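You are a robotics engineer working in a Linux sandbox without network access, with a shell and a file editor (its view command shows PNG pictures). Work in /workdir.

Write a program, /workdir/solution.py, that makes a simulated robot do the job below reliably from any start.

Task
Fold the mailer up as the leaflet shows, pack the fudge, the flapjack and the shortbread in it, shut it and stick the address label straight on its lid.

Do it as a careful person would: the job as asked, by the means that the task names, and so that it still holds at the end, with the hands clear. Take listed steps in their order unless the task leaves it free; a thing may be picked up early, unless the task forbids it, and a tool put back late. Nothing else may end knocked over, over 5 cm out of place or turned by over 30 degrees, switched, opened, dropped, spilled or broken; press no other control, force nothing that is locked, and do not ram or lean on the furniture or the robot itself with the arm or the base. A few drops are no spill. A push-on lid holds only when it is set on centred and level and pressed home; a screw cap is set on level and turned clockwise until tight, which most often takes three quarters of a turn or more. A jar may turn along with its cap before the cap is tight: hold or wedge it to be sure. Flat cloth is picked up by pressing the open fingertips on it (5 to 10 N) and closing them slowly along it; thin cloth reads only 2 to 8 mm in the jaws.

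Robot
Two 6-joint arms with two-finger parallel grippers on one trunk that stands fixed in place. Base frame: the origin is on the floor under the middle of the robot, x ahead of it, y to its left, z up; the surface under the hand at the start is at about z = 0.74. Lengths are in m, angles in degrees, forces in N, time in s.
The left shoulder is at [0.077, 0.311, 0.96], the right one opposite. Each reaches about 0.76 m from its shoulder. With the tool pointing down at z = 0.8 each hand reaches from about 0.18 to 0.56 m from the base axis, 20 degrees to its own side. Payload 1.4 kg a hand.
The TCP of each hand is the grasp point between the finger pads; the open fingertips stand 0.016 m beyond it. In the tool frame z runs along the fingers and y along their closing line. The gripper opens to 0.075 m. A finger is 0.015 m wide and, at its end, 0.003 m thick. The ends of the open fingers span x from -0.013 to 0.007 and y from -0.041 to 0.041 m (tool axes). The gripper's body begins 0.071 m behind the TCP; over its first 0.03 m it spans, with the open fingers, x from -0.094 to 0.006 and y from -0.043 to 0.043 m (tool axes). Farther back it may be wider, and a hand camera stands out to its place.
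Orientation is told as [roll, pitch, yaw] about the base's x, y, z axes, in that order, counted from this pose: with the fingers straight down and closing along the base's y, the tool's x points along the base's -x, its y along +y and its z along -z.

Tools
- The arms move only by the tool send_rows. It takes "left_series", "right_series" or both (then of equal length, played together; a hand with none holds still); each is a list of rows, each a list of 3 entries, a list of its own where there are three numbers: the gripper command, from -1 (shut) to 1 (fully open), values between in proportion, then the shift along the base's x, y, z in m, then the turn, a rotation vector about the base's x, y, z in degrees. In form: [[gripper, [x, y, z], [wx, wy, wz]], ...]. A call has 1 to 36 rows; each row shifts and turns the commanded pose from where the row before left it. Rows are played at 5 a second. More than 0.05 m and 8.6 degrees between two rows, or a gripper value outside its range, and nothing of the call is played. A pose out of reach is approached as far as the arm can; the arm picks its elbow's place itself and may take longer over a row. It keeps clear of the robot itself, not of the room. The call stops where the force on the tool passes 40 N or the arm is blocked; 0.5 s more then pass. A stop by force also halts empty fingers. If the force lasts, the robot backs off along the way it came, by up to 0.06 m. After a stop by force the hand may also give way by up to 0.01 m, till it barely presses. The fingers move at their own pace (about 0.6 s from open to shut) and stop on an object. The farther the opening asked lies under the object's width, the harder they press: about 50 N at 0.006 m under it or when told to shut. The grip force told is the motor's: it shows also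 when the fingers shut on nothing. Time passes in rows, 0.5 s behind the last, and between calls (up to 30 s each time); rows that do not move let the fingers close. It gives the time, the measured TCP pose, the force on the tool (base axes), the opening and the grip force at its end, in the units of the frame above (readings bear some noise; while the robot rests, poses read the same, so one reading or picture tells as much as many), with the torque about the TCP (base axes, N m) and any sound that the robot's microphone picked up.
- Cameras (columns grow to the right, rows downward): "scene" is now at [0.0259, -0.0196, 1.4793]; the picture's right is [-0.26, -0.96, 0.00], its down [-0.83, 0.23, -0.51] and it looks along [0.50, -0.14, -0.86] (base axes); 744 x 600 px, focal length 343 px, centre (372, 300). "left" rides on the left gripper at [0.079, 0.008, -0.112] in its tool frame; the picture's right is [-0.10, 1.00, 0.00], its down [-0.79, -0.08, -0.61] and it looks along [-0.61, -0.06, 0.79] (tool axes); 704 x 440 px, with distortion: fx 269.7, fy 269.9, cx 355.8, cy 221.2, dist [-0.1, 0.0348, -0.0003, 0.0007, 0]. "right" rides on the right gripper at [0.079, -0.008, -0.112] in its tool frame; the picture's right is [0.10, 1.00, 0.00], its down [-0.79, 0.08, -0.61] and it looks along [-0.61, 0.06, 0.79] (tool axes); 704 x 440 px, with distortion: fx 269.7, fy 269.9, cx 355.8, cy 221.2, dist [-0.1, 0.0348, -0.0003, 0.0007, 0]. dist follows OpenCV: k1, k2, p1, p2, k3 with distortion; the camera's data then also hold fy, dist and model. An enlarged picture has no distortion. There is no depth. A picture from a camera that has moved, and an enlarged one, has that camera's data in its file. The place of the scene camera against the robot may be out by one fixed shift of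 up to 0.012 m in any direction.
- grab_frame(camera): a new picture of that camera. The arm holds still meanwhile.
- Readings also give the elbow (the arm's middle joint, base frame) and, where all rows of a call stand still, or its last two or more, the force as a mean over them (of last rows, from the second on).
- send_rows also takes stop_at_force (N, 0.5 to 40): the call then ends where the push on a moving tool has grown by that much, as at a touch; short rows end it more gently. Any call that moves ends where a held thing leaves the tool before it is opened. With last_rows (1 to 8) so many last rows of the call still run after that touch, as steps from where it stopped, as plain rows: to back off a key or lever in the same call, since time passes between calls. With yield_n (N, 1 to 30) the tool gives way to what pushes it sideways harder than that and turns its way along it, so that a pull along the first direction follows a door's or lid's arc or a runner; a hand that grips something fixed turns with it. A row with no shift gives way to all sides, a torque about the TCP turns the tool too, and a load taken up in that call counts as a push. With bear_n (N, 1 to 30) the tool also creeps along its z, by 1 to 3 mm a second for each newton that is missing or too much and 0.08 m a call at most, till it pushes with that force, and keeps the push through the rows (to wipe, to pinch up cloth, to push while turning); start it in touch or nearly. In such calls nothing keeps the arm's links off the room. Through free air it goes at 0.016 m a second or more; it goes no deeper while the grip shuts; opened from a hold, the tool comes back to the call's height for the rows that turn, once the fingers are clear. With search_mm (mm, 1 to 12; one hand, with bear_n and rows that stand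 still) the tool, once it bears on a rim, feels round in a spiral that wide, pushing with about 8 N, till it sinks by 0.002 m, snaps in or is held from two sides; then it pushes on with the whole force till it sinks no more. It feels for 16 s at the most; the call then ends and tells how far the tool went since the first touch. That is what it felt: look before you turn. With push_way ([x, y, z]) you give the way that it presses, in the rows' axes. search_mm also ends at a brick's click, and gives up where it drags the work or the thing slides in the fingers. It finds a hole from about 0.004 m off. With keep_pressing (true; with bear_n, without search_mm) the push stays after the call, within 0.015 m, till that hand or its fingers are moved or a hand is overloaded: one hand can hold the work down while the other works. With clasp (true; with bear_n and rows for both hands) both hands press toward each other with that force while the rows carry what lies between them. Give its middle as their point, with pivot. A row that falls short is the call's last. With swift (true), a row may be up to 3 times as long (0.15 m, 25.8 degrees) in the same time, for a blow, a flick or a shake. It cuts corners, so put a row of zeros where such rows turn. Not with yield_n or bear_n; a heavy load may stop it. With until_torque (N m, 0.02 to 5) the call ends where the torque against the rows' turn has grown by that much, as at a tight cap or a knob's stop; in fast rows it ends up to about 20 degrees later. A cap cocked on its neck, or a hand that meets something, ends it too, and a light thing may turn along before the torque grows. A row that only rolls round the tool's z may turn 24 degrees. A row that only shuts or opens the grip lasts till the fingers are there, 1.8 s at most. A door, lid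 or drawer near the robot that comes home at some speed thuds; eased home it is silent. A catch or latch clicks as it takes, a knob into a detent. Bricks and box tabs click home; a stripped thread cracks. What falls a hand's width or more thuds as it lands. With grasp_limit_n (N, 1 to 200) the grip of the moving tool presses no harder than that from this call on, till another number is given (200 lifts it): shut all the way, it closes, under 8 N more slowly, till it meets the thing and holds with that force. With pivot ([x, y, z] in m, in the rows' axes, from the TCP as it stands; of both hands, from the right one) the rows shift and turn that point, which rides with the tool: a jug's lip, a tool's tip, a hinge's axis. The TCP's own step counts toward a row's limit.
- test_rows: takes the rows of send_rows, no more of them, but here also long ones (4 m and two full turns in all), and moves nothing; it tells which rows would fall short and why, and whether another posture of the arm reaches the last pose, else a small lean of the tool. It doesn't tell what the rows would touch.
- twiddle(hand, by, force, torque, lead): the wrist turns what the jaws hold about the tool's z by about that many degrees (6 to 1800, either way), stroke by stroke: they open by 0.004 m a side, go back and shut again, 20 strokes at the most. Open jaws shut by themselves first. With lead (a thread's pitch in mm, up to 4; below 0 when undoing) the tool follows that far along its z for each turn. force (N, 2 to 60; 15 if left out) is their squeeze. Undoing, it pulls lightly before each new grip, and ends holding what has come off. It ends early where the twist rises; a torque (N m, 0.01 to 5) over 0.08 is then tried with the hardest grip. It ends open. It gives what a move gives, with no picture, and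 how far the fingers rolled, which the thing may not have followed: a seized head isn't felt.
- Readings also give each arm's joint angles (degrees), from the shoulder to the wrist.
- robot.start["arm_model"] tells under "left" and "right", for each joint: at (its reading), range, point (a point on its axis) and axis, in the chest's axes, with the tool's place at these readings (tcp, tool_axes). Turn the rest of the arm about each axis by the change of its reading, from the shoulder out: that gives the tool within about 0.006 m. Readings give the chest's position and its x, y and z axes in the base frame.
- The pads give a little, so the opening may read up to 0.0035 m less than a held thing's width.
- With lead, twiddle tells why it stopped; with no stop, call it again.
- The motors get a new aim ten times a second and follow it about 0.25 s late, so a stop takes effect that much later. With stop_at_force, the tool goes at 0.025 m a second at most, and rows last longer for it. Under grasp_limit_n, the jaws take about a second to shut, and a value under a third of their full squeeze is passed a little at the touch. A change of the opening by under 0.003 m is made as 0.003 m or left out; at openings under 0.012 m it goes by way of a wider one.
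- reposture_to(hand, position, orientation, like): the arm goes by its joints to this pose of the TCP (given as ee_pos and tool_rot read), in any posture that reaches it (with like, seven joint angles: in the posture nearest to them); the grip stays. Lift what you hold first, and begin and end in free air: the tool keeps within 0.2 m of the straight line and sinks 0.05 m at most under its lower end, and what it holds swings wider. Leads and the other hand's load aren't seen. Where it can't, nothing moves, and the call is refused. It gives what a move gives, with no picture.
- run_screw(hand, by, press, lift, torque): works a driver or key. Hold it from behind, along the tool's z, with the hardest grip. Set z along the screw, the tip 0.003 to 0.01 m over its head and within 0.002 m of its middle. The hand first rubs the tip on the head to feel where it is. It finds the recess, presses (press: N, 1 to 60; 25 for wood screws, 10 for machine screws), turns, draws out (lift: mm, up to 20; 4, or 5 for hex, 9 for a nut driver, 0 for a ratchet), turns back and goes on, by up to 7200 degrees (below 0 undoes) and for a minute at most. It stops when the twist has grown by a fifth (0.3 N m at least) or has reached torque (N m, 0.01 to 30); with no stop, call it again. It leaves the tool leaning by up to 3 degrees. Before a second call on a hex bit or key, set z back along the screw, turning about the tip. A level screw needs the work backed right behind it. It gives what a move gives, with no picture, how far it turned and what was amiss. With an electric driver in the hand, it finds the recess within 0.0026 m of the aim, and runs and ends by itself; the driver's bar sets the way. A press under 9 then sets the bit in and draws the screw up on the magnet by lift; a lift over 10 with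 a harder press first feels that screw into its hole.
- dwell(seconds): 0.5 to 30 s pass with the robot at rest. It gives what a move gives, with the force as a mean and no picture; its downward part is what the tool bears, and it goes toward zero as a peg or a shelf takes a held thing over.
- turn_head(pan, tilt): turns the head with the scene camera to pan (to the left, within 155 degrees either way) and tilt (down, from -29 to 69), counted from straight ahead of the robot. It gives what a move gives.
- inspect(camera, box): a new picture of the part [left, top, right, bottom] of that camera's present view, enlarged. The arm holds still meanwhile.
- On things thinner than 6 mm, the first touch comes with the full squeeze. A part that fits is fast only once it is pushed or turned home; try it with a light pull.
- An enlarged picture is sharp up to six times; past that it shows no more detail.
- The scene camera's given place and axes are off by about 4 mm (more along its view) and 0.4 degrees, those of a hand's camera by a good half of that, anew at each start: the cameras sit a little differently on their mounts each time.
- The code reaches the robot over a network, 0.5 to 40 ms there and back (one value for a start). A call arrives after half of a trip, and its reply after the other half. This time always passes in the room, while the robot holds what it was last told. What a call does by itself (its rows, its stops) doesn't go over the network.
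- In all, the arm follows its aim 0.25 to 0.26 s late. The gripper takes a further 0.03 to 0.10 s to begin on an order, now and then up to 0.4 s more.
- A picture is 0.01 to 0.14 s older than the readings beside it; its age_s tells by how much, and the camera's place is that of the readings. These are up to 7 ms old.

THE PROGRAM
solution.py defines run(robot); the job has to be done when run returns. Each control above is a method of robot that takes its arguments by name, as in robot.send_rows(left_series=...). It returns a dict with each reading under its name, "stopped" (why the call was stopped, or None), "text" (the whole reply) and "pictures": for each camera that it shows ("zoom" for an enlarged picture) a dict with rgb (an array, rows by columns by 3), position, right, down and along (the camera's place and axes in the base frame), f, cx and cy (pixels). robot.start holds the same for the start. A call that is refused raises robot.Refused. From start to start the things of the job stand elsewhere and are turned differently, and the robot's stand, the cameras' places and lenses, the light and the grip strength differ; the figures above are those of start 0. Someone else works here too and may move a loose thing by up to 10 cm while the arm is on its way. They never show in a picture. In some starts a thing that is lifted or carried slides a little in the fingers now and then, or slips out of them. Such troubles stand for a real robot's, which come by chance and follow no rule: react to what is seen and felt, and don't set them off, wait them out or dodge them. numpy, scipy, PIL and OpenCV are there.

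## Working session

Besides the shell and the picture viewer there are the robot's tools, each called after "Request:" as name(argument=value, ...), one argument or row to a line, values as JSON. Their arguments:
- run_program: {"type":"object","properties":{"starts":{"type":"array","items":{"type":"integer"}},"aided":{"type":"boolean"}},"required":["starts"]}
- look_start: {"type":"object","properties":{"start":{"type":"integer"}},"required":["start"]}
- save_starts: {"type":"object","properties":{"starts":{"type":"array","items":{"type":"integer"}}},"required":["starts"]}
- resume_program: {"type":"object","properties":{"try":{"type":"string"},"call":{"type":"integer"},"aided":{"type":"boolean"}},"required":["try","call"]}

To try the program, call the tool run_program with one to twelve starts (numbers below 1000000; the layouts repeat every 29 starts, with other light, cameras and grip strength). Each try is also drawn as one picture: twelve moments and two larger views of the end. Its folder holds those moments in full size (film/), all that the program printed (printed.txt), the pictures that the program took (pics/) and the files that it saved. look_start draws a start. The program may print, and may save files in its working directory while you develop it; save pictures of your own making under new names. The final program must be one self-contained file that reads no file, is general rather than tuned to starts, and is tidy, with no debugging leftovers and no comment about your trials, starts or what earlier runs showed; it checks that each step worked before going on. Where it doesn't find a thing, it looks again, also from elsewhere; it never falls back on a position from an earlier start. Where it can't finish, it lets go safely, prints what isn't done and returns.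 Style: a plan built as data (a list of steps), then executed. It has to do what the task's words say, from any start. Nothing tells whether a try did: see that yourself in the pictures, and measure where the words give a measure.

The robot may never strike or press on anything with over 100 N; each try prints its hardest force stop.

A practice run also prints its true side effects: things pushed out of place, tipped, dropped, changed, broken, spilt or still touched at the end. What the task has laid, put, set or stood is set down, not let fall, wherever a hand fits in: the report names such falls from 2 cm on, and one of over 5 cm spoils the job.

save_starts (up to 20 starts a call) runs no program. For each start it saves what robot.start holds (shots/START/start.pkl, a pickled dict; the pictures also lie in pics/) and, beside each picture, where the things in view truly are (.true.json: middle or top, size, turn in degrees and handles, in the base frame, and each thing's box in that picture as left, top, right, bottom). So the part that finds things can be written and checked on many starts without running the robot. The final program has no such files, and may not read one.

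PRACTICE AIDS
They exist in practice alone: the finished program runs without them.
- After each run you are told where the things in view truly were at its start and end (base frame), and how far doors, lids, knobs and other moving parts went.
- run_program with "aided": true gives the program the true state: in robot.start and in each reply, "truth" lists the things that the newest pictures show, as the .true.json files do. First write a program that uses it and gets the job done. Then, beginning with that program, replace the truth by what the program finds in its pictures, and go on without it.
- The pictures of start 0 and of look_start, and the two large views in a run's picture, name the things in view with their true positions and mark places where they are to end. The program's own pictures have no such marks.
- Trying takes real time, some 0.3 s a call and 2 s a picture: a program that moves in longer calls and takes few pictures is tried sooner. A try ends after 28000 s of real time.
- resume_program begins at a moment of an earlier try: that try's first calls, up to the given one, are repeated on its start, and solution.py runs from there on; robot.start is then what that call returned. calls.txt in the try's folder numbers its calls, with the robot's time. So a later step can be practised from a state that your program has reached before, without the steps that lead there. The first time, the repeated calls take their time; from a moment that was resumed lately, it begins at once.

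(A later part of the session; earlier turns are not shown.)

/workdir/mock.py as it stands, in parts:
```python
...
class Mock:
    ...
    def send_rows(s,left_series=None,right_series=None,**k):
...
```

```bash
cd /workdir && cat > solution.py <<'EOF'
def run(robot):
    f=open('log.txt','w')
    def go(w,n,**k):
        r=robot.send_rows(right_series=[[w/37.5-1,[0,0,0],[0,0,0]]]*n,**k)
        print(w,n,k,r['clock'],r['right_gripper_width'],r['right_grasp_force'],r['stopped'],[l for l in r['text'].split('\n') if not l.startswith(('left_','right_','chest','head'))],file=f,flush=True)
    print(robot.start['text'],file=f)
    go(0,1); go(14,1); go(14,1); go(0,1); go(0,1); go(30,1); go(0,1); go(0,1,grasp_limit_n=60); go(30,1); go(0,1); go(0,1,grasp_limit_n=200); go(75,1); go(0,1)
EOF
grep -n "" runs/072_start0/calls.txt | sed -n '100,106p'
```

```text
100:100 174.2 s inspect
101:101 176.8 s send_rows
102:102 180.2 s send_rows
103:103 187.5 s send_rows
104:104 188.2 s send_rows
105:105 189.9 s send_rows
106:106 189.9 s inspect
```

Request:
resume_program(
  try="072_start0",
  call=102,
  aided=true,
)

```text
start 0: the program ran to its end; ended at 207 s after 13 calls; force stops 0; side effects: bakes box front is still touched; picture: runs/073_start0/film.png
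truly, at the start (base frame, m): mailer middle [0.452, -0.091, 0.741], turned -61.0 degrees; fudge middle [0.386, 0.269, 0.756], turned -99.0 degrees; mailer inside top [0.456, -0.089, 0.743], turned -61.0 degrees; flapjack middle [0.472, 0.259, 0.756], turned -96.0 degrees; shortbread middle [0.559, 0.25, 0.756], turned -93.0 degrees; address label middle [0.478, -0.478, 0.815], turned -63.0 degrees; orange t-shirt middle [0.421, 0.461, 0.751], its own corners (two of the hem, then the upper outer ends) [[0.54, 0.485, 0.753], [0.538, 0.42, 0.749], [0.452, 0.391, 0.749], [0.453, 0.534, 0.751]], the middle of its top edge [0.546, 0.464, 0.748], 27% lying open; label feeder middle [0.511, -0.46, 0.777], turned -63.0 degrees; mailer right front ear middle [0.43, -0.244, 0.741], turned to -0.0 degrees (shut 90.0, open 0.0); home bakes board middle [0.472, 0.259, 0.744], turned -96.0 degrees; mailer front wall middle [0.369, -0.138, 0.741], turned to 0.0 degrees (shut 90.0, open 0.0); mailer right inner wall middle [0.554, -0.272, 0.741], turned to 0.0 degrees (shut 90.0, open 0.0); mailer right wall top middle [0.536, -0.24, 0.741], turned to 0.0 degrees (shut 90.0, open 0.0); mailer right outer wall middle [0.517, -0.207, 0.741], turned to 0.0 degrees (shut 90.0, open 0.0); mailer left inner wall middle [0.35, 0.091, 0.741], turned to 0.0 degrees (shut 90.0, open 0.0)
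truly, at the end (base frame, m): mailer middle [0.391, -0.075, 0.742], turned -90.0 degrees; fudge middle [0.386, 0.269, 0.756], turned -99.0 degrees; mailer inside top [0.395, -0.075, 0.743], turned -90.0 degrees; flapjack middle [0.472, 0.259, 0.756], turned -96.0 degrees; shortbread middle [0.559, 0.25, 0.756], turned -93.0 degrees; mailer right front ear middle [0.33, -0.198, 0.775], turned to 0.9 degrees (shut 90.0, open 0.0); mailer front wall middle [0.33, -0.075, 0.776], turned to 89.9 degrees (shut 90.0, open 0.0); mailer right outer wall middle [0.391, -0.208, 0.742], turned to 0.3 degrees (shut 90.0, open 0.0); mailer right wall top middle [0.391, -0.246, 0.742], turned to -0.0 degrees (shut 90.0, open 0.0); mailer right inner wall middle [0.391, -0.283, 0.742], turned to -0.2 degrees (shut 90.0, open 0.0); mailer right back ear middle [0.468, -0.196, 0.772], turned to -18.0 degrees (shut 90.0, open 0.0); mailer back wall middle [0.46, -0.075, 0.775], turned to 78.0 degrees (shut 90.0, open 0.0); mailer right lid wing middle [0.48, -0.188, 0.868], turned to 0.4 degrees (shut 90.0, open 0.0); mailer lid middle [0.48, -0.075, 0.868], turned to -0.1 degrees (shut 90.0, open 0.0); mailer left front ear middle [0.33, 0.047, 0.775], turned to 0.0 degrees (shut 90.0, open 0.0); mailer left outer wall middle [0.392, 0.058, 0.742], turned to 0.0 degrees (shut 90.0, open 0.0)
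truly, parts that move: mailer right front ear turns from 90 (shut) to 0 (open) degrees: -0 at the start, -0 to 0.9 on the way, 0.9 at the end; mailer front wall turns from 90 (shut) to 0 (open) degrees: 0 at the start, -37.4 to 97.4 on the way, 89.9 at the end; mailer right inner wall turns from 90 (shut) to 0 (open) degrees: 0 at the start, -0.3 to 0 on the way, -0.2 at the end; mailer right wall top turns from 90 (shut) to 0 (open) degrees: 0 at the start, -0.1 to 0 on the way, -0 at the end; mailer right outer wall turns from 90 (shut) to 0 (open) degrees: 0 at the start, -2.3 to 0.6 on the way, 0.3 at the end; mailer left inner wall turns from 90 (shut) to 0 (open) degrees: 0 at the start, 0 to 1.5 on the way, 1 at the end; mailer left wall top turns from 90 (shut) to 0 (open) degrees: 0 at the start, 0 to 3.7 on the way, 0.8 at the end; mailer left outer wall turns from 90 (shut) to 0 (open) degrees: 0 at the start, -1.8 to 2.3 on the way, 0 at the end
```

```bash
cd /workdir && cut -c1-250 runs/073*/log.txt
```

```text
clock: 180.2
left_ee_pos: [0.295, 0.3579, 0.9583]
left_tool_rot: [0.9, -1.2, -45.1]
left_force: [1.7, 0.9, 0.8]
left_mean force: [1.37, 0.25, 0.5]
left_ft_torque: [-0.02, -0.01, 0.03]
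left_gripper_width: 0.0
left_grasp_force: 39.2
left_joint angles: [-6.0, -2.2, 0.0, 111.5, 69.2, 89.6, -51.1]
left_elbow: [0.07, 0.301, 1.224]
right_ee_pos: [0.3221, -0.1569, 0.7683]
right_tool_rot: [6.5, -33.4, 85.3]
right_force: [-1.7, 1.0, 4.3]
right_mean force: [-4.35, 0.91, 4.21]
right_ft_torque: [0.01, -0.23, -0.07]
right_gripper_width: 0.0032
right_grasp_force: 7.4
right_joint angles: [17.6, 23.4, 0.0, 132.2, 17.4, 56.7, -67.6]
right_elbow: [0.1791, -0.2619, 1.2019]
right joints allow a turn about the tool's z of: [200.0, -50.0]
chest position: [0.0, 0.0001, 0.9599]
chest axes: [[1.0, 0.0, 0.0001], [0.0, 1.0, 0.0], [-0.0001, 0.0, 1.0]]
head pan, tilt: [0.1, 60.0]
0 1 {} 180.9 0.0032 7.2 None ['clock: 180.9', "right joints allow a turn about the tool's z of: [200.0, -50.0]"]
14 1 {} 182.6 0.0129 2.1 None ['clock: 182.6', "right joints allow a turn about the tool's z of: [200.0, -50.0]"]
14 1 {} 183.3 0.0128 2.4 None ['clock: 183.3', "right joints allow a turn about the tool's z of: [200.0, -50.0]"]
0 1 {} 188.9 0.0029 10.5 None ['clock: 188.9', "right joints allow a turn about the tool's z of: [200.0, -50.0]"]
0 1 {} 189.6 0.0029 10.6 None ['clock: 189.6', "right joints allow a turn about the tool's z of: [200.0, -50.0]"]
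30 1 {} 190.5 0.0299 0.8 None ['clock: 190.5', "right joints allow a turn about the tool's z of: [200.0, -50.0]"]
0 1 {} 196.0 0.0032 8.7 None ['clock: 196.0', "right joints allow a turn about the tool's z of: [200.0, -50.0]"]
0 1 {'grasp_limit_n': 60} 196.7 0.0032 8.0 None ['clock: 196.7', "right joints allow a turn about the tool's z of: [200.0, -50.0]"]
30 1 {} 197.7 0.0304 0.2 None ['clock: 197.7', "right joints allow a turn about the tool's z of: [200.0, -50.0]"]
0 1 {} 203.2 0.0027 11.5 None ['clock: 203.2', "right joints allow a turn about the tool's z of: [200.0, -50.0]"]
0 1 {'grasp_limit_n': 200} 203.9 0.0027 11.5 None ['clock: 203.9', "right joints allow a turn about the tool's z of: [200.0, -50.0]"]
75 1 {} 205.0 0.0745 0.0 None ['clock: 205.0', "right joints allow a turn about the tool's z of: [200.0, -50.0]"]
0 1 {} 206.6 0.002 49.7 None ['clock: 206.6', "right joints allow a turn about the tool's z of: [200.0, -50.0]"]
```

```bash
cd /workdir && for r in 072_start11 072_start2 072_start4; do W=250 ./lq $r | sed -n '/== saved 02/,/!! step\|== saved 03/p' | sed -E 's/ w0.0\/[0-9]+//g; s/(outer|top|inner)[LR]=-?[0-9] ?//g' ; done; W=200 ./lq 072_start3 | tail -8
```

```text
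== saved 02 at call 92 120s M(368 -93 0|-90) front=90
93 122s slide:984 r [4.8 6.1 0 ][1.8 -2 -0.7] F[3 -2 11] w2.1/53 M(322 -98 0|-91) front=88
94 126s fold_back:1004 l [-2.6 3.6 4.1][0.4 0.1 0.4] F[7 10 -1] M(322 -98 0|-91) front=88
95 127s fold_back:1005 l [-2.8 1.7 2 ][0.3 0.5 0.2] F[2 2 15] M(322 -98 0|-91) front=88
96 130s fold_back:1006 r [8.7 -3.5 -1.1][0.8 -2.3 1.6] F[2 -6 3] w2.1/53 M(384 -103 62|-87 t86) front=15 back=86
97 131s insist:662 r [8.8 0.6 -0.6][1.4 -2.4 1.6] F[2 -9 2] w2.1/53 M(387 -103 62|-87 t88) front=13 back=88
98 132s fold_back:1009 r [9 2.3 -1.5][1 -2.5 1.6] F[2 1 14] w2.1/53 M(387 -103 62|-87 t88) front=12 back=88
99 135s fold_back:1010 l [0.5 1.4 -2.4][-0.2 0.3 0.1] F[2 5 -1] M(387 -103 62|-87 t88) front=12
100 137s fold_back:1011 r [6.2 3.2 1.3][2 -2.4 0.1] F[1 -3 10] w2.1/53 M(429 -100 43|-90 t140) front=-40 
101 wait 10 M(429 -100 43|-90 t140) front=-40 
102 STOP stopped in row 21 (right hand): the force on the tool passed its limit
102 152s fold_back:1014 r [0 0 0][0 0 0] F[1 0 0] w2.1/53 M(323 -103 1|-91) front=89 back=64
!! step 3 raise the back wall [('fold_back', 1014), ('move', 1519), ('move', 626)] Trouble('the arm was stopped: stopped in row 21 (right hand): the force on the tool passed its limit at 40 N (the readings are from after the stop); the commanded pose
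== saved 02 at call 81 101s M(374 -112 1|-90) front=86
82 103s slide:984 r [0.7 15.7 0.8][3.6 -1.7 -1.2] F[2 1 13] w2.1/50 M(313 -114 1|-90) front=86
83 107s fold_back:1004 l [-1 -0.4 1 ][-0 0.3 0.5] F[1 2 0] M(313 -114 1|-91) front=86
84 108s fold_back:1005 l [-1.7 0.2 3.1][0.4 0.5 0.2] F[-1 -3 16] M(313 -114 0|-91) front=86
85 111s fold_back:1006 r [8.2 5.7 0.3][2.5 -1.9 0.8] F[3 -7 4] w2.1/50 M(380 -118 62|-87 t90) bearL=2 front=9 back=90
86 112s insist:662 r [7.7 7.2 0.2][2.6 -1.9 0.8] F[2 0 6] w2.1/50 M(381 -118 62|-87 t91) bearL=2 front=8 back=91
87 113s insist:662 r [7.3 6.1 -0 ][2.4 -1.8 0.9] F[3 0 5] w2.1/50 M(380 -118 62|-87 t90) bearL=2 front=9 back=90
88 114s insist:662 r [7.2 1 0.1][1.3 -1.9 0.8] F[3 -2 6] w2.1/50 M(377 -118 62|-87 t87) bearL=2 front=13 back=87
89 115s fold_back:1009 r [8.5 -15.7 -2.4][-3.1 -2.2 0.8] F[2 -1 18] w2.1/50 M(368 -119 61|-87 t79) bearL=2 front=25 back=79
90 117s fold_back:1010 l [-3 0.1 -4.2][-0.3 0.3 -0.1] F[-3 -10 -4] M(364 -119 60|-87 t75) front=32
91 119s fold_back:1011 r [-1.2 -17.1 -15.3][-3.2 -2.1 -0.7] F[-1 -3 2] w2.1/50 M(498 -105 33|-90 t31) front=74
92 wait 10 M(499 -105 33|-90 t31) front=74
93 135s fold_back:1014 r [2.7 15.1 1.1][3.5 -1.6 -1.3] F[3 -1 12] w2.1/50 M(328 -116 1|-90) front=86 back=37
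94 137s slide:984 r [2.7 8 0.5][2.5 -1.7 -1.3] F[1 -4 10] w2.1/50 M(370 -114 0|-90) front=87
95 139s park:690 l [1 1.8 0.1][0.5 0 0.4] F[2 -1 -1] M(370 -114 0|-90) front=87 back=38
 fit (381.8 -119.8|-91.1) front=86 back=41 lid=-3 q0.64 lid~2.1 bearL~3.7 bearR~4.7
 fit (381.7 -119.8|-91.1) front=86 back=40 lid=-2 q0.64 lid~2.2 bearL~3.9 bearR~4.7
 fit (381.6 -119.8|-91.1) front=86 back=39 q0.64 lid~2.2 bearL~4.2 bearR~4.8
!! step 3 raise the back wall [('fold_back', 1020)] Trouble('the back wall has not stayed up')
== saved 02 at call 64 85s M(373 -49 3|-90 t2) front=86 back=2
65 87s slide:984 r [-2.1 6.8 1.5][1.6 0.2 0 ] F[0 0 2] w2.2/42 M(315 -48 1|-91) front=87
66 91s fold_back:1004 l [-1.8 0.5 -2.1][-0.3 0.4 -0.1] F[-1 -2 2] M(315 -48 1|-91) front=87
67 92s fold_back:1005 l [-2.1 -0.1 3.2][-0.1 0.6 -0.1] F[2 5 17] M(315 -48 1|-91) front=87
68 96s fold_back:1006 r [5.6 0.7 0.4][0.9 -0.4 1.2] F[4 -9 -1] w2.3/42 M(379 -52 62|-88 t89) front=12 back=89
69 96s fold_back:1009 r [6 1 0][0.4 -0.6 1.2] F[1 1 12] w2.3/42 M(379 -52 62|-88 t89) front=12 back=89
70 99s fold_back:1010 l [-1.1 -4.2 -8.4][-1 0.2 -0.3] F[3 9 0] M(379 -52 62|-88 t89) front=12
71 101s fold_back:1011 r [2.4 3.1 3.8][1.7 -0.3 0.5] F[1 -3 8] w2.2/42 M(424 -50 43|-90 t138) front=-38 
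72 wait 10 M(424 -50 43|-90 t138) front=-38 
73 116s fold_back:1014 r [-1.6 2.5 2.2][1 0.3 -0.1] F[1 1 2] w2.2/42 M(318 -47 1|-91 t1) front=87 back=64
74 118s slide:984 r [-1.9 1.8 3.4][0.9 0 0.1] F[0 -1 2] w2.2/42 M(375 -45 2|-91 t1) front=87
 fit (374.9 -44.1|-90.0) front=88 back=64 lid=-2 q0.61 bearL~2.0 bearR~3.5
 fit (374.5 -44.0|-90.0) front=88 back=63 bearR=-2 q0.61 bearL~2.1 bearR~3.6
 fit (374.9 -43.6|-89.7) front=88 back=28 lid=2 q0.43 back~1.8 lid~2.6 bearL~4.6 bearR~5.0
== saved 03 at call 76 120s M(375 -45 2|-91 t1) front=87 back=64
 fit (339.0 -25.4|-64.0) q0.70 
42 43s hover_over_front:877 l [0.9 1.6 0.3][-0.2 -0.2 -0.1] F[1 0 1] w75.0/0 M(343 -25 0|-63) 
 fit (628.4 487.9|-56.9) q0.05 
!! step 1 raise the front wall [('raise_front', 909), ('hover_over_front', 878), ('find_blank', 742)] Trouble('the flat mailer is not to be seen')
45 45s withdraw:704 l [-0 0.1 -0 ][0 0 0] F[0 1 1] w75.0/0 M(343 -25 0|-63) 
46 46s withdraw:704 l [-2.9 0.3 -9.3][-0.1 1 -0.1] F[-2 0 -2] w75.0/0 M(343 -25 0|-63) 
47 48s withdraw:704 l [-2.2 -0 -1.5][-0.1 -0 0.1] F[-16 -1 -6] w75.0/0 M(343 -25 0|-63) 
GAVE UP at 1
```

```bash
cd /workdir && ls && wc -l src/*.py && cat e.py && cat mk && cat /tmp/p1.py
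```

```text
chk.py
d.py
dry.py
e.py
e2.py
fitarm.py
fitbody.py
geo.py
kin.py
lay.py
lay2.py
lf
lg
lg2
lib0.py
lib1.py
lq
mall
mk
mock.py
mont.py
ops.py
pics
rect.py
runs
shots
sm
solution.py
spheres.npy
src
src_v1
st.py
start0
t1.py
t10.py
t11.py
t12.py
t13.py
t14.py
t15.py
t16.py
t17.py
t18.py
t19.py
t2.py
t20.py
t21.py
t3.py
t4.py
t5.py
t6.py
t7.py
t8.py
t9.py
tail.py
vis.py
vt.py
  203 src/a_arm.py
  307 src/b_vis.py
  294 src/c_rig.py
  669 src/d_job.py
  102 src/dev.py
 1575 total
TRIES=2
#!/usr/bin/env python3
"""mk [RUN STATE]: builds the development solution.py, optionally from a saved state"""
import os,sys,glob,base64,pickle
st=None
if len(sys.argv)>2:
    d=glob.glob(f'/workdir/runs/{sys.argv[1]}*/state_{sys.argv[2]}.pkl')[0]; b=open(d,'rb').read(); st=base64.b64encode(b).decode(); print('resume',d.split('/')[3],pickle.loads(b)[0])
open('/workdir/solution.py','w').write(''.join(open('/workdir/'+f).read() for f in('src/a_arm.py','src/b_vis.py','src/c_rig.py','src/d_job.py','src/dev.py',os.environ.get('E','e.py')))+'\nSTATE=%r\nFIRST=%d\n'%(st,int(sys.argv[2])+1 if st and sys.argv[2].isdigit() else 0))
import re
def sub(path, old, new, n=1):
    s=open(path).read(); assert s.count(old)>=1, old; assert n!=1 or s.count(old)==1, ('many',old); open(path,'w').write(s.replace(old,new))
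A,C,D='src/a_arm.py','src/c_rig.py','src/d_job.py'
```

```bash
cd /workdir && cat src/a_arm.py src/c_rig.py
```

```text
"""Folds a roll-end mailer, packs three sweets in it, shuts it and labels it.

Lengths are in mm, angles in degrees, forces in N. The mailer's own frame has its origin under the
middle of its base, X to the right, Y toward the lid and Z up.
"""
import copy
import re
from collections import namedtuple
from contextlib import suppress

import cv2
import numpy as np
from scipy.spatial.transform import Rotation

X, Y, Z = np.eye(3)
SIDE = {'left': -1, 'right': 1}
OTHER = {'left': 'right', 'right': 'left'}


class Trouble(Exception):
    """A step did not work."""


def V(*values):
    return np.array(values, float)


def sin(degrees):
    return np.sin(np.radians(degrees))


def cos(degrees):
    return np.cos(np.radians(degrees))


def atan(y, x):
    return np.degrees(np.arctan2(y, x))


def norm(v):
    return float(np.linalg.norm(v))


def unit(v):
    return np.asarray(v, float) / norm(v)


def cross(a, b):
    return V(a[1] * b[2] - a[2] * b[1], a[2] * b[0] - a[0] * b[2], a[0] * b[1] - a[1] * b[0])


def spin(axis, degrees):
    k = np.array([[0, -axis[2], axis[1]], [axis[2], 0, -axis[0]], [-axis[1], axis[0], 0]])
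    return np.eye(3) + sin(degrees) * k + (1 - cos(degrees)) * k @ k


def Rw(vector):
    return Rotation.from_rotvec(vector, degrees=True).as_matrix()


def wof(R):
    return Rotation.from_matrix(R).as_rotvec(degrees=True)


def axes(z, x):
    """Tool axes with the fingers along z and the hand's camera toward x."""
    z = unit(z)
    x = unit(x - z * (x @ z))
    return np.c_[x, cross(z, x), z]


# ---------------------------------------------------------------- the arms
UPPER_ARM, FOREARM, WRIST, HAND, HAND_OFFSET = 264, 252.2, 73.9, 166.1, 44.7
JOINT_RANGE = np.array([[-148, 173], [-88, 118], [2, 175], [-87, 87], [3, 177], [-117, 117]])
SERVO = V(80, 80, 80, 20, 10, 10) * 1e3 * np.pi / 180      # N mm for each degree of lag
GEARS = V(40, 40, 40, 2.5, 2.5, 2.5) * 1e3                 # N mm for each degree that the motors do not read
TRUNK = V(164, 869)                                        # the hands keep ahead of this x or above this z
TIP = V(-2, 0, 16)
OPEN = 75


def arm_shape(hand, p, R):
    """Joint angles, spare reach, and a point and an axis for each joint, with the TCP at p."""
    s, z = SIDE[hand], R[:, 2]
    root, knuckle = V(60, -300 * s, 960), p - z * HAND - R[:, 0] * HAND_OFFSET
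    pan = atan(knuckle[1] - root[1], knuckle[0] - root[0])
    ahead, left = V(cos(pan), sin(pan), 0), V(-sin(pan), cos(pan), 0)
    u = unit(z - left * (z @ left))
    shoulder, wrist = root + 20 * ahead, knuckle - u * WRIST
    r, height = (wrist - shoulder) @ ahead, wrist[2] - shoulder[2]
    spare = UPPER_ARM + FOREARM - np.hypot(r, height)
    span = min(np.hypot(r, height), UPPER_ARM + FOREARM - 1e-3)
    rise = atan(height, r) + np.degrees(np.arccos(np.clip((UPPER_ARM ** 2 + span ** 2 - FOREARM ** 2) / (2 * UPPER_ARM * span), -1, 1)))
    elbow = shoulder + UPPER_ARM * (ahead * cos(rise) + Z * sin(rise))
    dip = atan(elbow[2] - wrist[2], (wrist - elbow) @ ahead)
    k = cross(u, left)
    joints = V(s * pan, 90 - rise, 13.8 + rise + dip, atan(-u[2], u @ ahead) - dip - 13.76,
               90 - s * np.degrees(np.arcsin(np.clip(z @ left, -1, 1))), s * atan(R[:, 0] @ cross(k, z), -R[:, 0] @ k))
    return joints, spare, np.array([root, shoulder, elbow, wrist, knuckle, knuckle]), np.array([Z, left, left, left, k, z])


def jacobian(hand, p, R, point):
    """Shift of the point and turn of the tool for a degree of each joint."""
    _, _, points, directions = arm_shape(hand, p, R)
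    return np.r_[np.cross(directions, point - points).T * np.pi / 180, directions.T]


def bent(hand, p, R, change):
    """The pose after each joint has turned by so many degrees."""
    _, _, points, directions = arm_shape(hand, p, R)
    for point, direction, angle in reversed(list(zip(points, directions, change))):
        turn = spin(direction, angle)
        p, R = point + turn @ (p - point), turn @ R
    return p, R


class Aim(namedtuple('Aim', 'point R width at force', defaults=(0, TIP, np.zeros(3)))):
    """The tool's point `at` is to lie at `point`, with axes R and that opening, and to push with `force`."""

    def tcp(self):
        return self.point - self.R @ self.at

    def about(self, at):
        return self._replace(point=self.tcp() + self.R @ at, at=at)

    def moved(self, by, **changes):
        return self._replace(point=self.point + by, **changes)

    def toward(self, other, u):
        start = self.about(other.at)
        return Aim(start.point + u * (other.point - start.point), Rw(u * wof(other.R @ self.R.T)) @ self.R,
                   self.width + u * (other.width - self.width), other.at, self.force + u * (other.force - self.force))


class Arm:
    """Keeps apart where a hand truly is, what its motors read and what they are told."""

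    def __init__(self, hand, reading):
        self.hand = hand
        self.offsets, self.mount, self.trim = np.zeros(6), np.zeros(6), np.zeros(6)
        self.aim = Aim(np.zeros(3), np.eye(3), reading[hand + '_gripper_width'] * 1e3)
        self.take(reading)
        self.restart()

    def take(self, reading):
        turn = Rotation.from_euler('xyz', reading[self.hand + '_tool_rot'], degrees=True).as_matrix()
        self.read = np.array(reading[self.hand + '_ee_pos']) * 1e3, turn @ np.diag([-1., 1, -1])
        self.width = reading[self.hand + '_gripper_width'] * 1e3
        self.squeeze = reading[self.hand + '_grasp_force']
        self.force = np.array(reading[self.hand + '_force'])

    def restart(self):
        self.told, self.trim = self.read, np.zeros(6)
        self.aim = self.aim._replace(force=np.zeros(3))
        self.aim = self.now()

    def torques(self, aim):
        return jacobian(self.hand, aim.tcp(), aim.R, aim.point)[:3].T @ aim.force * 180 / np.pi

    def now(self, at=None):
        """Where the hand truly is."""
        at = self.aim.at if at is None else at
        load = self.torques(self.aim) / GEARS if self.aim.force.any() else 0
        p, R = bent(self.hand, *self.read, self.offsets - load)
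        return self.aim._replace(point=p + R @ at, R=R, at=at)

    def order(self, aim):
        """The pose to tell the motors, so that the hand truly meets the aim and pushes as it says; the wrist may give up a few degrees."""
        s = SIDE[self.hand]
        p, R = bent(self.hand, aim.tcp(), aim.R, self.trim - self.offsets + self.torques(aim) * (1 / SERVO + 1 / GEARS))
        for _ in range(3):
            joints = arm_shape(self.hand, p, R)[0]
            over = np.clip(np.clip(joints, *JOINT_RANGE.T) - joints, -4, 4) * V(0, 0, 0, 1, -s, s)
            if over.any():
                eased = bent(self.hand, p, R, over)[1]
                p, R = p + (R - eased) @ aim.at, eased
        return p, R

    def ease(self, aim):
        """How far the aim lies inside the arm's reach, its joints' ranges and the room that the trunk leaves it; roughly in degrees."""
        p, R = self.order(aim)
        joints, spare, _, _ = arm_shape(self.hand, p, R)
        half = max(43, aim.width / 2 + 32)
        hull = p + np.array([(x, y, z) for x, y, z in ((-94, half, -71), (6, half, -71), (-94, 43, -101), (101, 16, -116)) for y in (y, -y)]) @ R.T
        return min(spare / 2, (joints - JOINT_RANGE[:, 0]).min(), (JOINT_RANGE[:, 1] - joints).min(), (hull[:, ::2] - TRUNK).max(1).min() / 1.5)

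    def between(self, a, b, u):
        """The aim part of the way from a to b. Wide turns go as the joints would, which keeps the wrist in its range."""
        aim, s = a.toward(b, u), SIDE[self.hand]
        if u < 1 and norm(wof(b.R @ a.R.T)) > 35:
            change = arm_shape(self.hand, b.tcp(), b.R)[0] - arm_shape(self.hand, a.tcp(), a.R)[0]
            return aim._replace(R=bent(self.hand, a.tcp(), a.R, u * change * V(s, 1, 1, 1, -s, s))[1])
        return aim

    def miss(self):
        now = self.now()
        return np.r_[self.aim.point - now.point, wof(self.aim.R @ now.R.T)]

    def retrim(self):
        J = jacobian(self.hand, self.aim.tcp(), self.aim.R, self.aim.point) * V(1, 1, 1, 3, 3, 3)[:, None]
        self.trim = np.clip(self.trim + .8 * np.linalg.solve(J.T @ J + .2 * np.eye(6), J.T @ (self.miss() * V(1, 1, 1, 3, 3, 3))), -4, 4)


class Frame:
    """The frame of a panel of the mailer: as the mailer's own while all lies flat, and folded along with the panel."""

    def __init__(self, box, panel='base'):
        self.R, middle = (each[NAMES.index(panel)] for each in place_panels(box))
        self.origin = middle - self.R[:, 2] * CARD / 2

    def out(self, aim):
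        return aim._replace(point=self.origin + self.R @ aim.point, R=self.R @ aim.R, force=self.R @ aim.force)

    def into(self, aim):
        return aim._replace(point=(aim.point - self.origin) @ self.R, R=self.R.T @ aim.R, force=aim.force @ self.R)


def frame_at(x, y, yaw=-90):
    return Frame(dict(FLAT, x=x, y=y, yaw=yaw))


ROOM = frame_at(0, 0)
Block = namedtuple('Block', 'middle way size')      # a thing that stands on the table; its size along its way, across it and up
# Hand poses for calibration: distance ahead, distance aside, height, lean aside, lean ahead, roll.
LOOKOUTS = ((410, 110, 145, 40, 10, 235), (340, 155, 125, 35, -20, 215), (420, 130, 130, -10, -10, 190),
            (385, 185, 130, 40, 10, 100), (310, 150, 145, 10, -25, 65))


class Rig:
    """Moves the hands and keeps track of the mailer."""

    def __init__(self, robot):
        self.robot = robot
        self.arm = {hand: Arm(hand, robot.start) for hand in SIDE}
        self.box, self.overview, self.scene_shift = None, None, np.zeros(6)
        self.grips, self.blocks, self.clicks = {}, [], 0

    @property
    def frame(self):
        return Frame(dict(self.box, z=0, roll=0, pitch=0))

    def on(self, panel, aim, **changes):
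        """An aim at the flat blank, carried along with that panel."""
        return self.frame.into(Frame(dict(self.box, **changes), panel).out(aim))

    def aim(self, hand):
        return self.frame.into(self.arm[hand].aim)

    def now(self, hand, at=None):
        return self.frame.into(self.arm[hand].now(at))

    def ease(self, hand, aims, frame=None):
        frame = frame or self.frame
        return min(self.arm[hand].ease(frame.out(aim)) for aim in aims)

    def outline(self):
        """Points on the mailer's edges, in its own frame."""
        Rs, ts = place_panels(dict(self.box, x=0, y=0, yaw=0))
        return (np.einsum('nij,nj->ni', Rs[EDGE_PANEL], EDGE_POINT) + ts[EDGE_PANEL] - TABLE * Z)[::2]

    def room(self, points, x, y, yaw=-90):
        """How near these points of the mailer's frame come to the other things, with the mailer at that place."""
        points, least = points @ spin(Z, yaw).T + V(x, y, 0), np.inf
        for middle, way, size in self.blocks:
            beside = abs((points - middle) @ np.c_[way, cross(Z, way)]) - size[:2] / 2
            least = min(least, np.maximum(beside.max(1), points[:, 2] - size[2]).min())
        return least

    def lane(self, x, wish, points=()):
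        """The y near the wished one that leaves room for the mailer and for those points of its frame."""
        points = np.array([*self.outline(), *points])
        return float(min(range(-144, 164, 4), key=lambda y: 12 * max(0, 16 - self.room(points, x, y)) + abs(y - wish)))

    def waypoint(self, start, end):
        """A place (x, y, yaw) between two others by which the mailer best passes the other things."""
        points = self.outline()

        def cost(via):
            places = [a + u * (b - a) for a, b in ((start, via), (via, end)) for u in (.33, .67, 1)]
            return sum(max(0, 8 - self.room(points, *place)) ** 2 for place in places) + norm(via - (start + end) / 2)

        vias = [start + (end - start) * V(.5, .5, turned) + V(ahead, aside, 0)
                for ahead in (0, -25, 25) for aside in (0, -20, 20, -45, 45) for turned in (.5, .15, .85)]
        return min((via for via in vias if via[0] >= min(start[0], end[0], 320)), key=cost)

    def take(self, reply):
        for arm in self.arm.values():
            arm.take(reply)
        self.clicks += str(reply.get('heard')).count('click')
        return reply

    def move(self, paths, frame=None, step=35, turn=7, rest=0, **options):
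        """Leads each hand through its aims, both in time with each other; step and turn are the most for one row."""
        frame = frame or self.frame
        aims = {hand: [self.arm[hand].aim] for hand in paths}
        for k in range(max(map(len, paths.values()))):
            legs = {hand: (aims[hand][-1], frame.out(path[min(k, len(path) - 1)])) for hand, path in paths.items()}
            count = int(np.ceil(max(max(norm(b.point - a.about(b.at).point) / step, norm(wof(b.R @ a.R.T)) / turn, .1) for a, b in legs.values())))
            for hand, (a, b) in legs.items():
                aims[hand] += [self.arm[hand].between(a, b, (j + 1) / count) for j in range(count)]
        queue = [dict(zip(aims, now)) for now in zip(*aims.values())][1:]
        queue += queue[-1:] * rest
        while queue:
            rows, done = self.rows(queue)
            reply = self.take(self.robot.send_rows(**{hand + '_series': [row[hand] for row in rows] for hand in queue[0]}, **options))
            stop = reply['stopped'] or ('out of reach' in reply['text'] and 'out of reach')
            if stop:
                row = re.search(r'row (\d+)', reply['text'])
                done = done[:int(row.group(1)) if row else 1]
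            for hand, arm in self.arm.items():
                arm.aim = queue[done[-1]].get(hand, arm.aim)
                arm.told = arm.read if stop else arm.order(arm.aim) if hand in queue[0] else arm.told
            queue = queue[done[-1] + 1:]
            short = re.findall(r'short by ([\d.]+) m and ([\d.]+) deg', reply['text'])
            slight = stop == 'out of reach' and short and (np.array(short, float) < (.008, 7)).all()
            if stop and not slight and 'left the tool' not in stop:
                for arm in self.arm.values():
                    arm.restart()
                raise Trouble('the arm was stopped: ' + stop)

    def rows(self, queue):
        """The rows of one call that lead through the first aims of the queue, and the aim that each row leads to."""
        told, rows, done = {hand: self.arm[hand].told for hand in queue[0]}, [], []
        for k, aims in enumerate(queue):
            goal = {hand: self.arm[hand].order(aim) for hand, aim in aims.items()}
            steps = {hand: (goal[hand][0] - told[hand][0], wof(goal[hand][1] @ told[hand][1].T)) for hand in aims}
            parts = int(max(max(norm(shift) / 49, norm(swing) / 8.5) for shift, swing in steps.values())) + 1
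            if len(rows) + parts > 36:
                break
            rows += [{hand: [float(np.clip(aims[hand].width / OPEN * 2 - 1, -1, 1)), (shift / parts / 1e3).tolist(), (swing / parts).tolist()]
                      for hand, (shift, swing) in steps.items()}] * parts
            done += [k] * parts
            told = goal
        return rows, done

    def settle(self, *hands, within=1.5):
        """Takes out what the hands hang short of their aims."""
        for _ in range(3):
            off = [hand for hand in hands if norm(self.arm[hand].miss() * V(1, 1, 1, 2, 2, 2)) > within]
            if not off:
                return
            for hand in off:
                self.arm[hand].retrim()
            self.move({hand: [ROOM.into(self.arm[hand].aim)] for hand in off}, ROOM, rest=1)

    def insist(self, hand, way, within=3, most=8):
        """Pushes harder, or less hard, along that way till the hand is level with its aim."""
        extra = 0
        for _ in range(4):
            short = (self.aim(hand).point - self.now(hand).point) @ way
            more = np.clip(extra + short * (.25 + .25 * way[2] ** 2), -most, most) - extra
            if abs(short) < within or abs(more) < .3:
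                break
            extra += more
            self.move({hand: [self.aim(hand)._replace(force=self.aim(hand).force + more * way)]}, rest=1)
        return abs(short) < within

    def check_card(self, what, *hands):
        """Makes sure that these hands have shut on card, and hard."""
        weak = [hand for hand in hands if self.arm[hand].squeeze < 25]
        if weak:
            self.move({hand: [self.aim(hand)._replace(width=width) for width in (14, 14, 14, 0)] for hand in weak}, rest=3, grasp_limit_n=200)
        if not all(1 < self.arm[hand].width < 5 for hand in hands):
            raise Trouble(f'{what} is not in the jaws')

    def attach(self, hand, panel):
        """Notes where the jaws have shut on an upright panel, and that the panel now lies between them."""
        held = Frame(self.box, panel)
        normal, now = held.R[:, 2] * V(1, 1, 0), self.arm[hand].now()
        self.shift(normal * (held.into(now).point[2] - CARD / 2) / (normal @ normal) @ self.frame.R)
        self.grips[hand] = panel, Frame(self.box, panel).into(now._replace(R=self.arm[hand].aim.R))

    def carry(self, hand, **changes):
        return self.on(*self.grips[hand], **changes)

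    def shift(self, by):
        self.box['x'], self.box['y'] = (self.frame.origin + self.frame.R @ by)[:2]

    def park(self, *hands):
        hands = hands or SIDE
        for hand in hands:
            self.arm[hand].trim = np.zeros(6)
        self.move({hand: [Aim(V(SIDE[hand] * 360, 290, 210), axes(-Z, V(SIDE[hand], -1, 0)))] for hand in hands}, ROOM)

    def stand_aside(self, *hands):
        self.move({hand: [Aim(V(SIDE[hand] * 500, 210, 230), axes(-Z, V(SIDE[hand], -1, 0)))] for hand in hands}, ROOM)

    def withdraw(self):
        """Lets go, and takes the hands out of the work along their fingers."""
        self.grips.clear()
        for hand, arm in self.arm.items():
            arm.restart()
            free = ROOM.into(arm.aim)._replace(width=max(arm.aim.width, min(arm.width + 16, OPEN)))
            out = free.moved(-70 * free.R[:, 2])
            for path in ([free] * 4, [out], [out.moved((210 - out.point[2]) * Z)]) * int(free.point[2] < 190):
                try:
                    self.move({hand: path}, ROOM, step=20)
                except Trouble:
                    with suppress(Trouble):
                        self.move({hand: [ROOM.into(arm.aim).moved(V(0, 20 * np.sign(450 - arm.aim.point[0]), 20))]}, ROOM)
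        for hand in SIDE:
            with suppress(Trouble):
                self.park(hand)

    # ------------------------------------------------------------ looking
    def scene(self):
        self.overview = self.robot.grab_frame(camera='scene')['pictures']['scene']
        view = View(self.overview)
        view.move(self.scene_shift)
        return view

    def zoom(self, centre, radius):
        """An enlarged scene picture round that place of the base frame."""
        wide = View(self.overview)
        u, v = wide.project(centre)
        half = min(wide.f[0] * radius / ((centre - wide.eye) @ wide.R[2]), 290)
        u, v = np.clip(u, half * 1.24, wide.rgb.shape[1] - half * 1.24), np.clip(v, half, wide.rgb.shape[0] - half)
        view = View(self.robot.inspect(camera='scene', box=[int(u - half * 1.24), int(v - half), int(u + half * 1.24), int(v + half)])['pictures']['zoom'])
        view.move(self.scene_shift)
        return view

    def hand_view(self, hand, corrected=True):
        view, arm = View(self.robot.grab_frame(camera=hand)['pictures'][hand]), self.arm[hand]
        if corrected:
            (p, R), now = arm.read, arm.now(np.zeros(3))
            view.eye = now.point + now.R @ ((view.eye - p) @ R + arm.mount[:3])
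            view.R = view.R @ R @ Rw(arm.mount[3:]).T @ now.R.T
        return view

    def find_blank(self, **slack):
        box = {**FLAT, **(self.box or {}), **search_blank(self.scene())}
        view = self.zoom(Frame(box).out(Aim(V(0, 80, 0), np.eye(3))).point, 290)
        box, shift, share, _ = fit(view, box, dict(x=20, y=20, yaw=4, **slack), (12, 8, 5, 3, 1.5, 1.2))
        if share < .45:
            raise Trouble('the flat mailer is not to be seen')
        self.box, self.scene_shift = box, self.scene_shift + shift

    def look(self, guesses=({},), **slack):
        """Brings the mailer's place and the named angles up to date from the scene camera, by the guess that fits best."""
        view = self.zoom(self.frame.origin + self.frame.R @ V(0, 40, 70), 250)
        fits = [fit(view, dict(self.box, **guess), {'x': 10, 'y': 10, 'yaw': 3, **slack}, (12, 8, 5, 3, 1.5, 1.2)) for guess in guesses]
        self.box, _, share, doubt = max(fits, key=lambda each: each[2])
        return share

    def look_down(self, hand, **slack):
        """As look, but with the hand's camera, if that sees enough."""
        box, _, share, _ = fit(self.hand_view(hand), self.box, {'x': 6, 'y': 6, 'yaw': 2, **slack}, (16, 10, 6, 3, 1.5, 1.2))
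        if share > .33:
            self.box = box

    def search(self, what, hand, finder, centre, radius):
        """Looks for a thing with the scene camera, and then from above with that hand's."""
        found = finder(self.scene(), centre, radius)
        found = found and finder(self.zoom(found.middle, 130), found.middle, 110)
        for ahead, aside in ((0, 0), (-90, 60), (40, -110)):
            if not found:
                self.move({hand: [Aim(V(-centre[1] + SIDE[hand] * aside, 400 + ahead, 200), spin(X, 10) @ axes(-Z, -Y), OPEN)]}, ROOM, rest=1)
                found = finder(self.hand_view(hand), centre, radius)
        if not found:
            raise Trouble(f'the {what} is not to be seen')
        return found

    def wait(self, seconds):
        self.take(self.robot.dwell(seconds=seconds))

    def calibrate(self):
        """Learns each joint's reading error, and where the cameras sit, from hand pictures of the flat mailer."""
        weights, lines, values = V(1, 1, 1, 5, 5, 5), [], []
        centre = V(self.box['x'], self.box['y'], TABLE)
        for ahead, aside, height, lean, pitch, roll in LOOKOUTS:
            self.move({hand: [Aim(V(s * aside - .7 * self.box['y'], ahead, height),
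                                  spin(Y, s * lean) @ spin(X, -pitch) @ axes(-Z, V(s * sin(roll), cos(roll), 0)), at=np.zeros(3))]
                       for hand, s in SIDE.items()}, ROOM, rest=1)
            for k, hand in enumerate(SIDE):
                view, (p, R) = self.hand_view(hand, False), self.arm[hand].read
                _, shift, share, doubt = fit(view, self.box, dict(ex=10, ey=10, ez=8, wx=4, wy=4, wz=4), (24, 16, 10, 10, 6, 6, 3, 3, 1.5, 1.2))
                if share > .42 and max(doubt.values()) < 2.5:
                    line = np.zeros((6, 27))
                    line[:, 12 * k:12 * k + 12] = np.c_[jacobian(hand, p, R, view.eye), np.kron(np.eye(2), R)]
                    line[:, 24:] = -np.c_[np.r_[X, 0, 0, 0], np.r_[Y, 0, 0, 0], np.r_[cross(Z, view.eye - centre) * np.pi / 180, Z]]
                    lines.append(line * weights[:, None])
                    values.append(shift * weights)
        A, b = np.array(lines), np.array(values)
        spread = np.r_[np.tile([.6, .6, .6, 3, 3, 3, 2.5, 2.5, 2.5, .25, .25, .25], 2), 10, 10, .4]
        if min(A[:, 0, 0].astype(bool).sum(), A[:, 0, 12].astype(bool).sum()) < 4:
            raise Trouble('the hand cameras did not see the mailer')
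        x = np.linalg.solve(np.einsum('nij,nik->jk', A, A) + np.diag(spread ** -2.), np.einsum('nij,ni->j', A, b))
        if np.sqrt(np.mean((A @ x - b) ** 2)) > 1.6:
            raise Trouble('the hand pictures do not agree')
        for k, arm in enumerate(self.arm.values()):
            arm.offsets, arm.mount = x[12 * k:12 * k + 6], x[12 * k + 6:12 * k + 12]
            arm.aim = arm.now()
        eye = View(self.overview).eye + self.scene_shift[:3]
        self.scene_shift += np.r_[V(*x[24:26], 0) + cross(Z, eye - centre) * np.radians(x[26]), 0, 0, x[26]]
        self.box.update(x=self.box['x'] + x[24], y=self.box['y'] + x[25], yaw=self.box['yaw'] + x[26])
```

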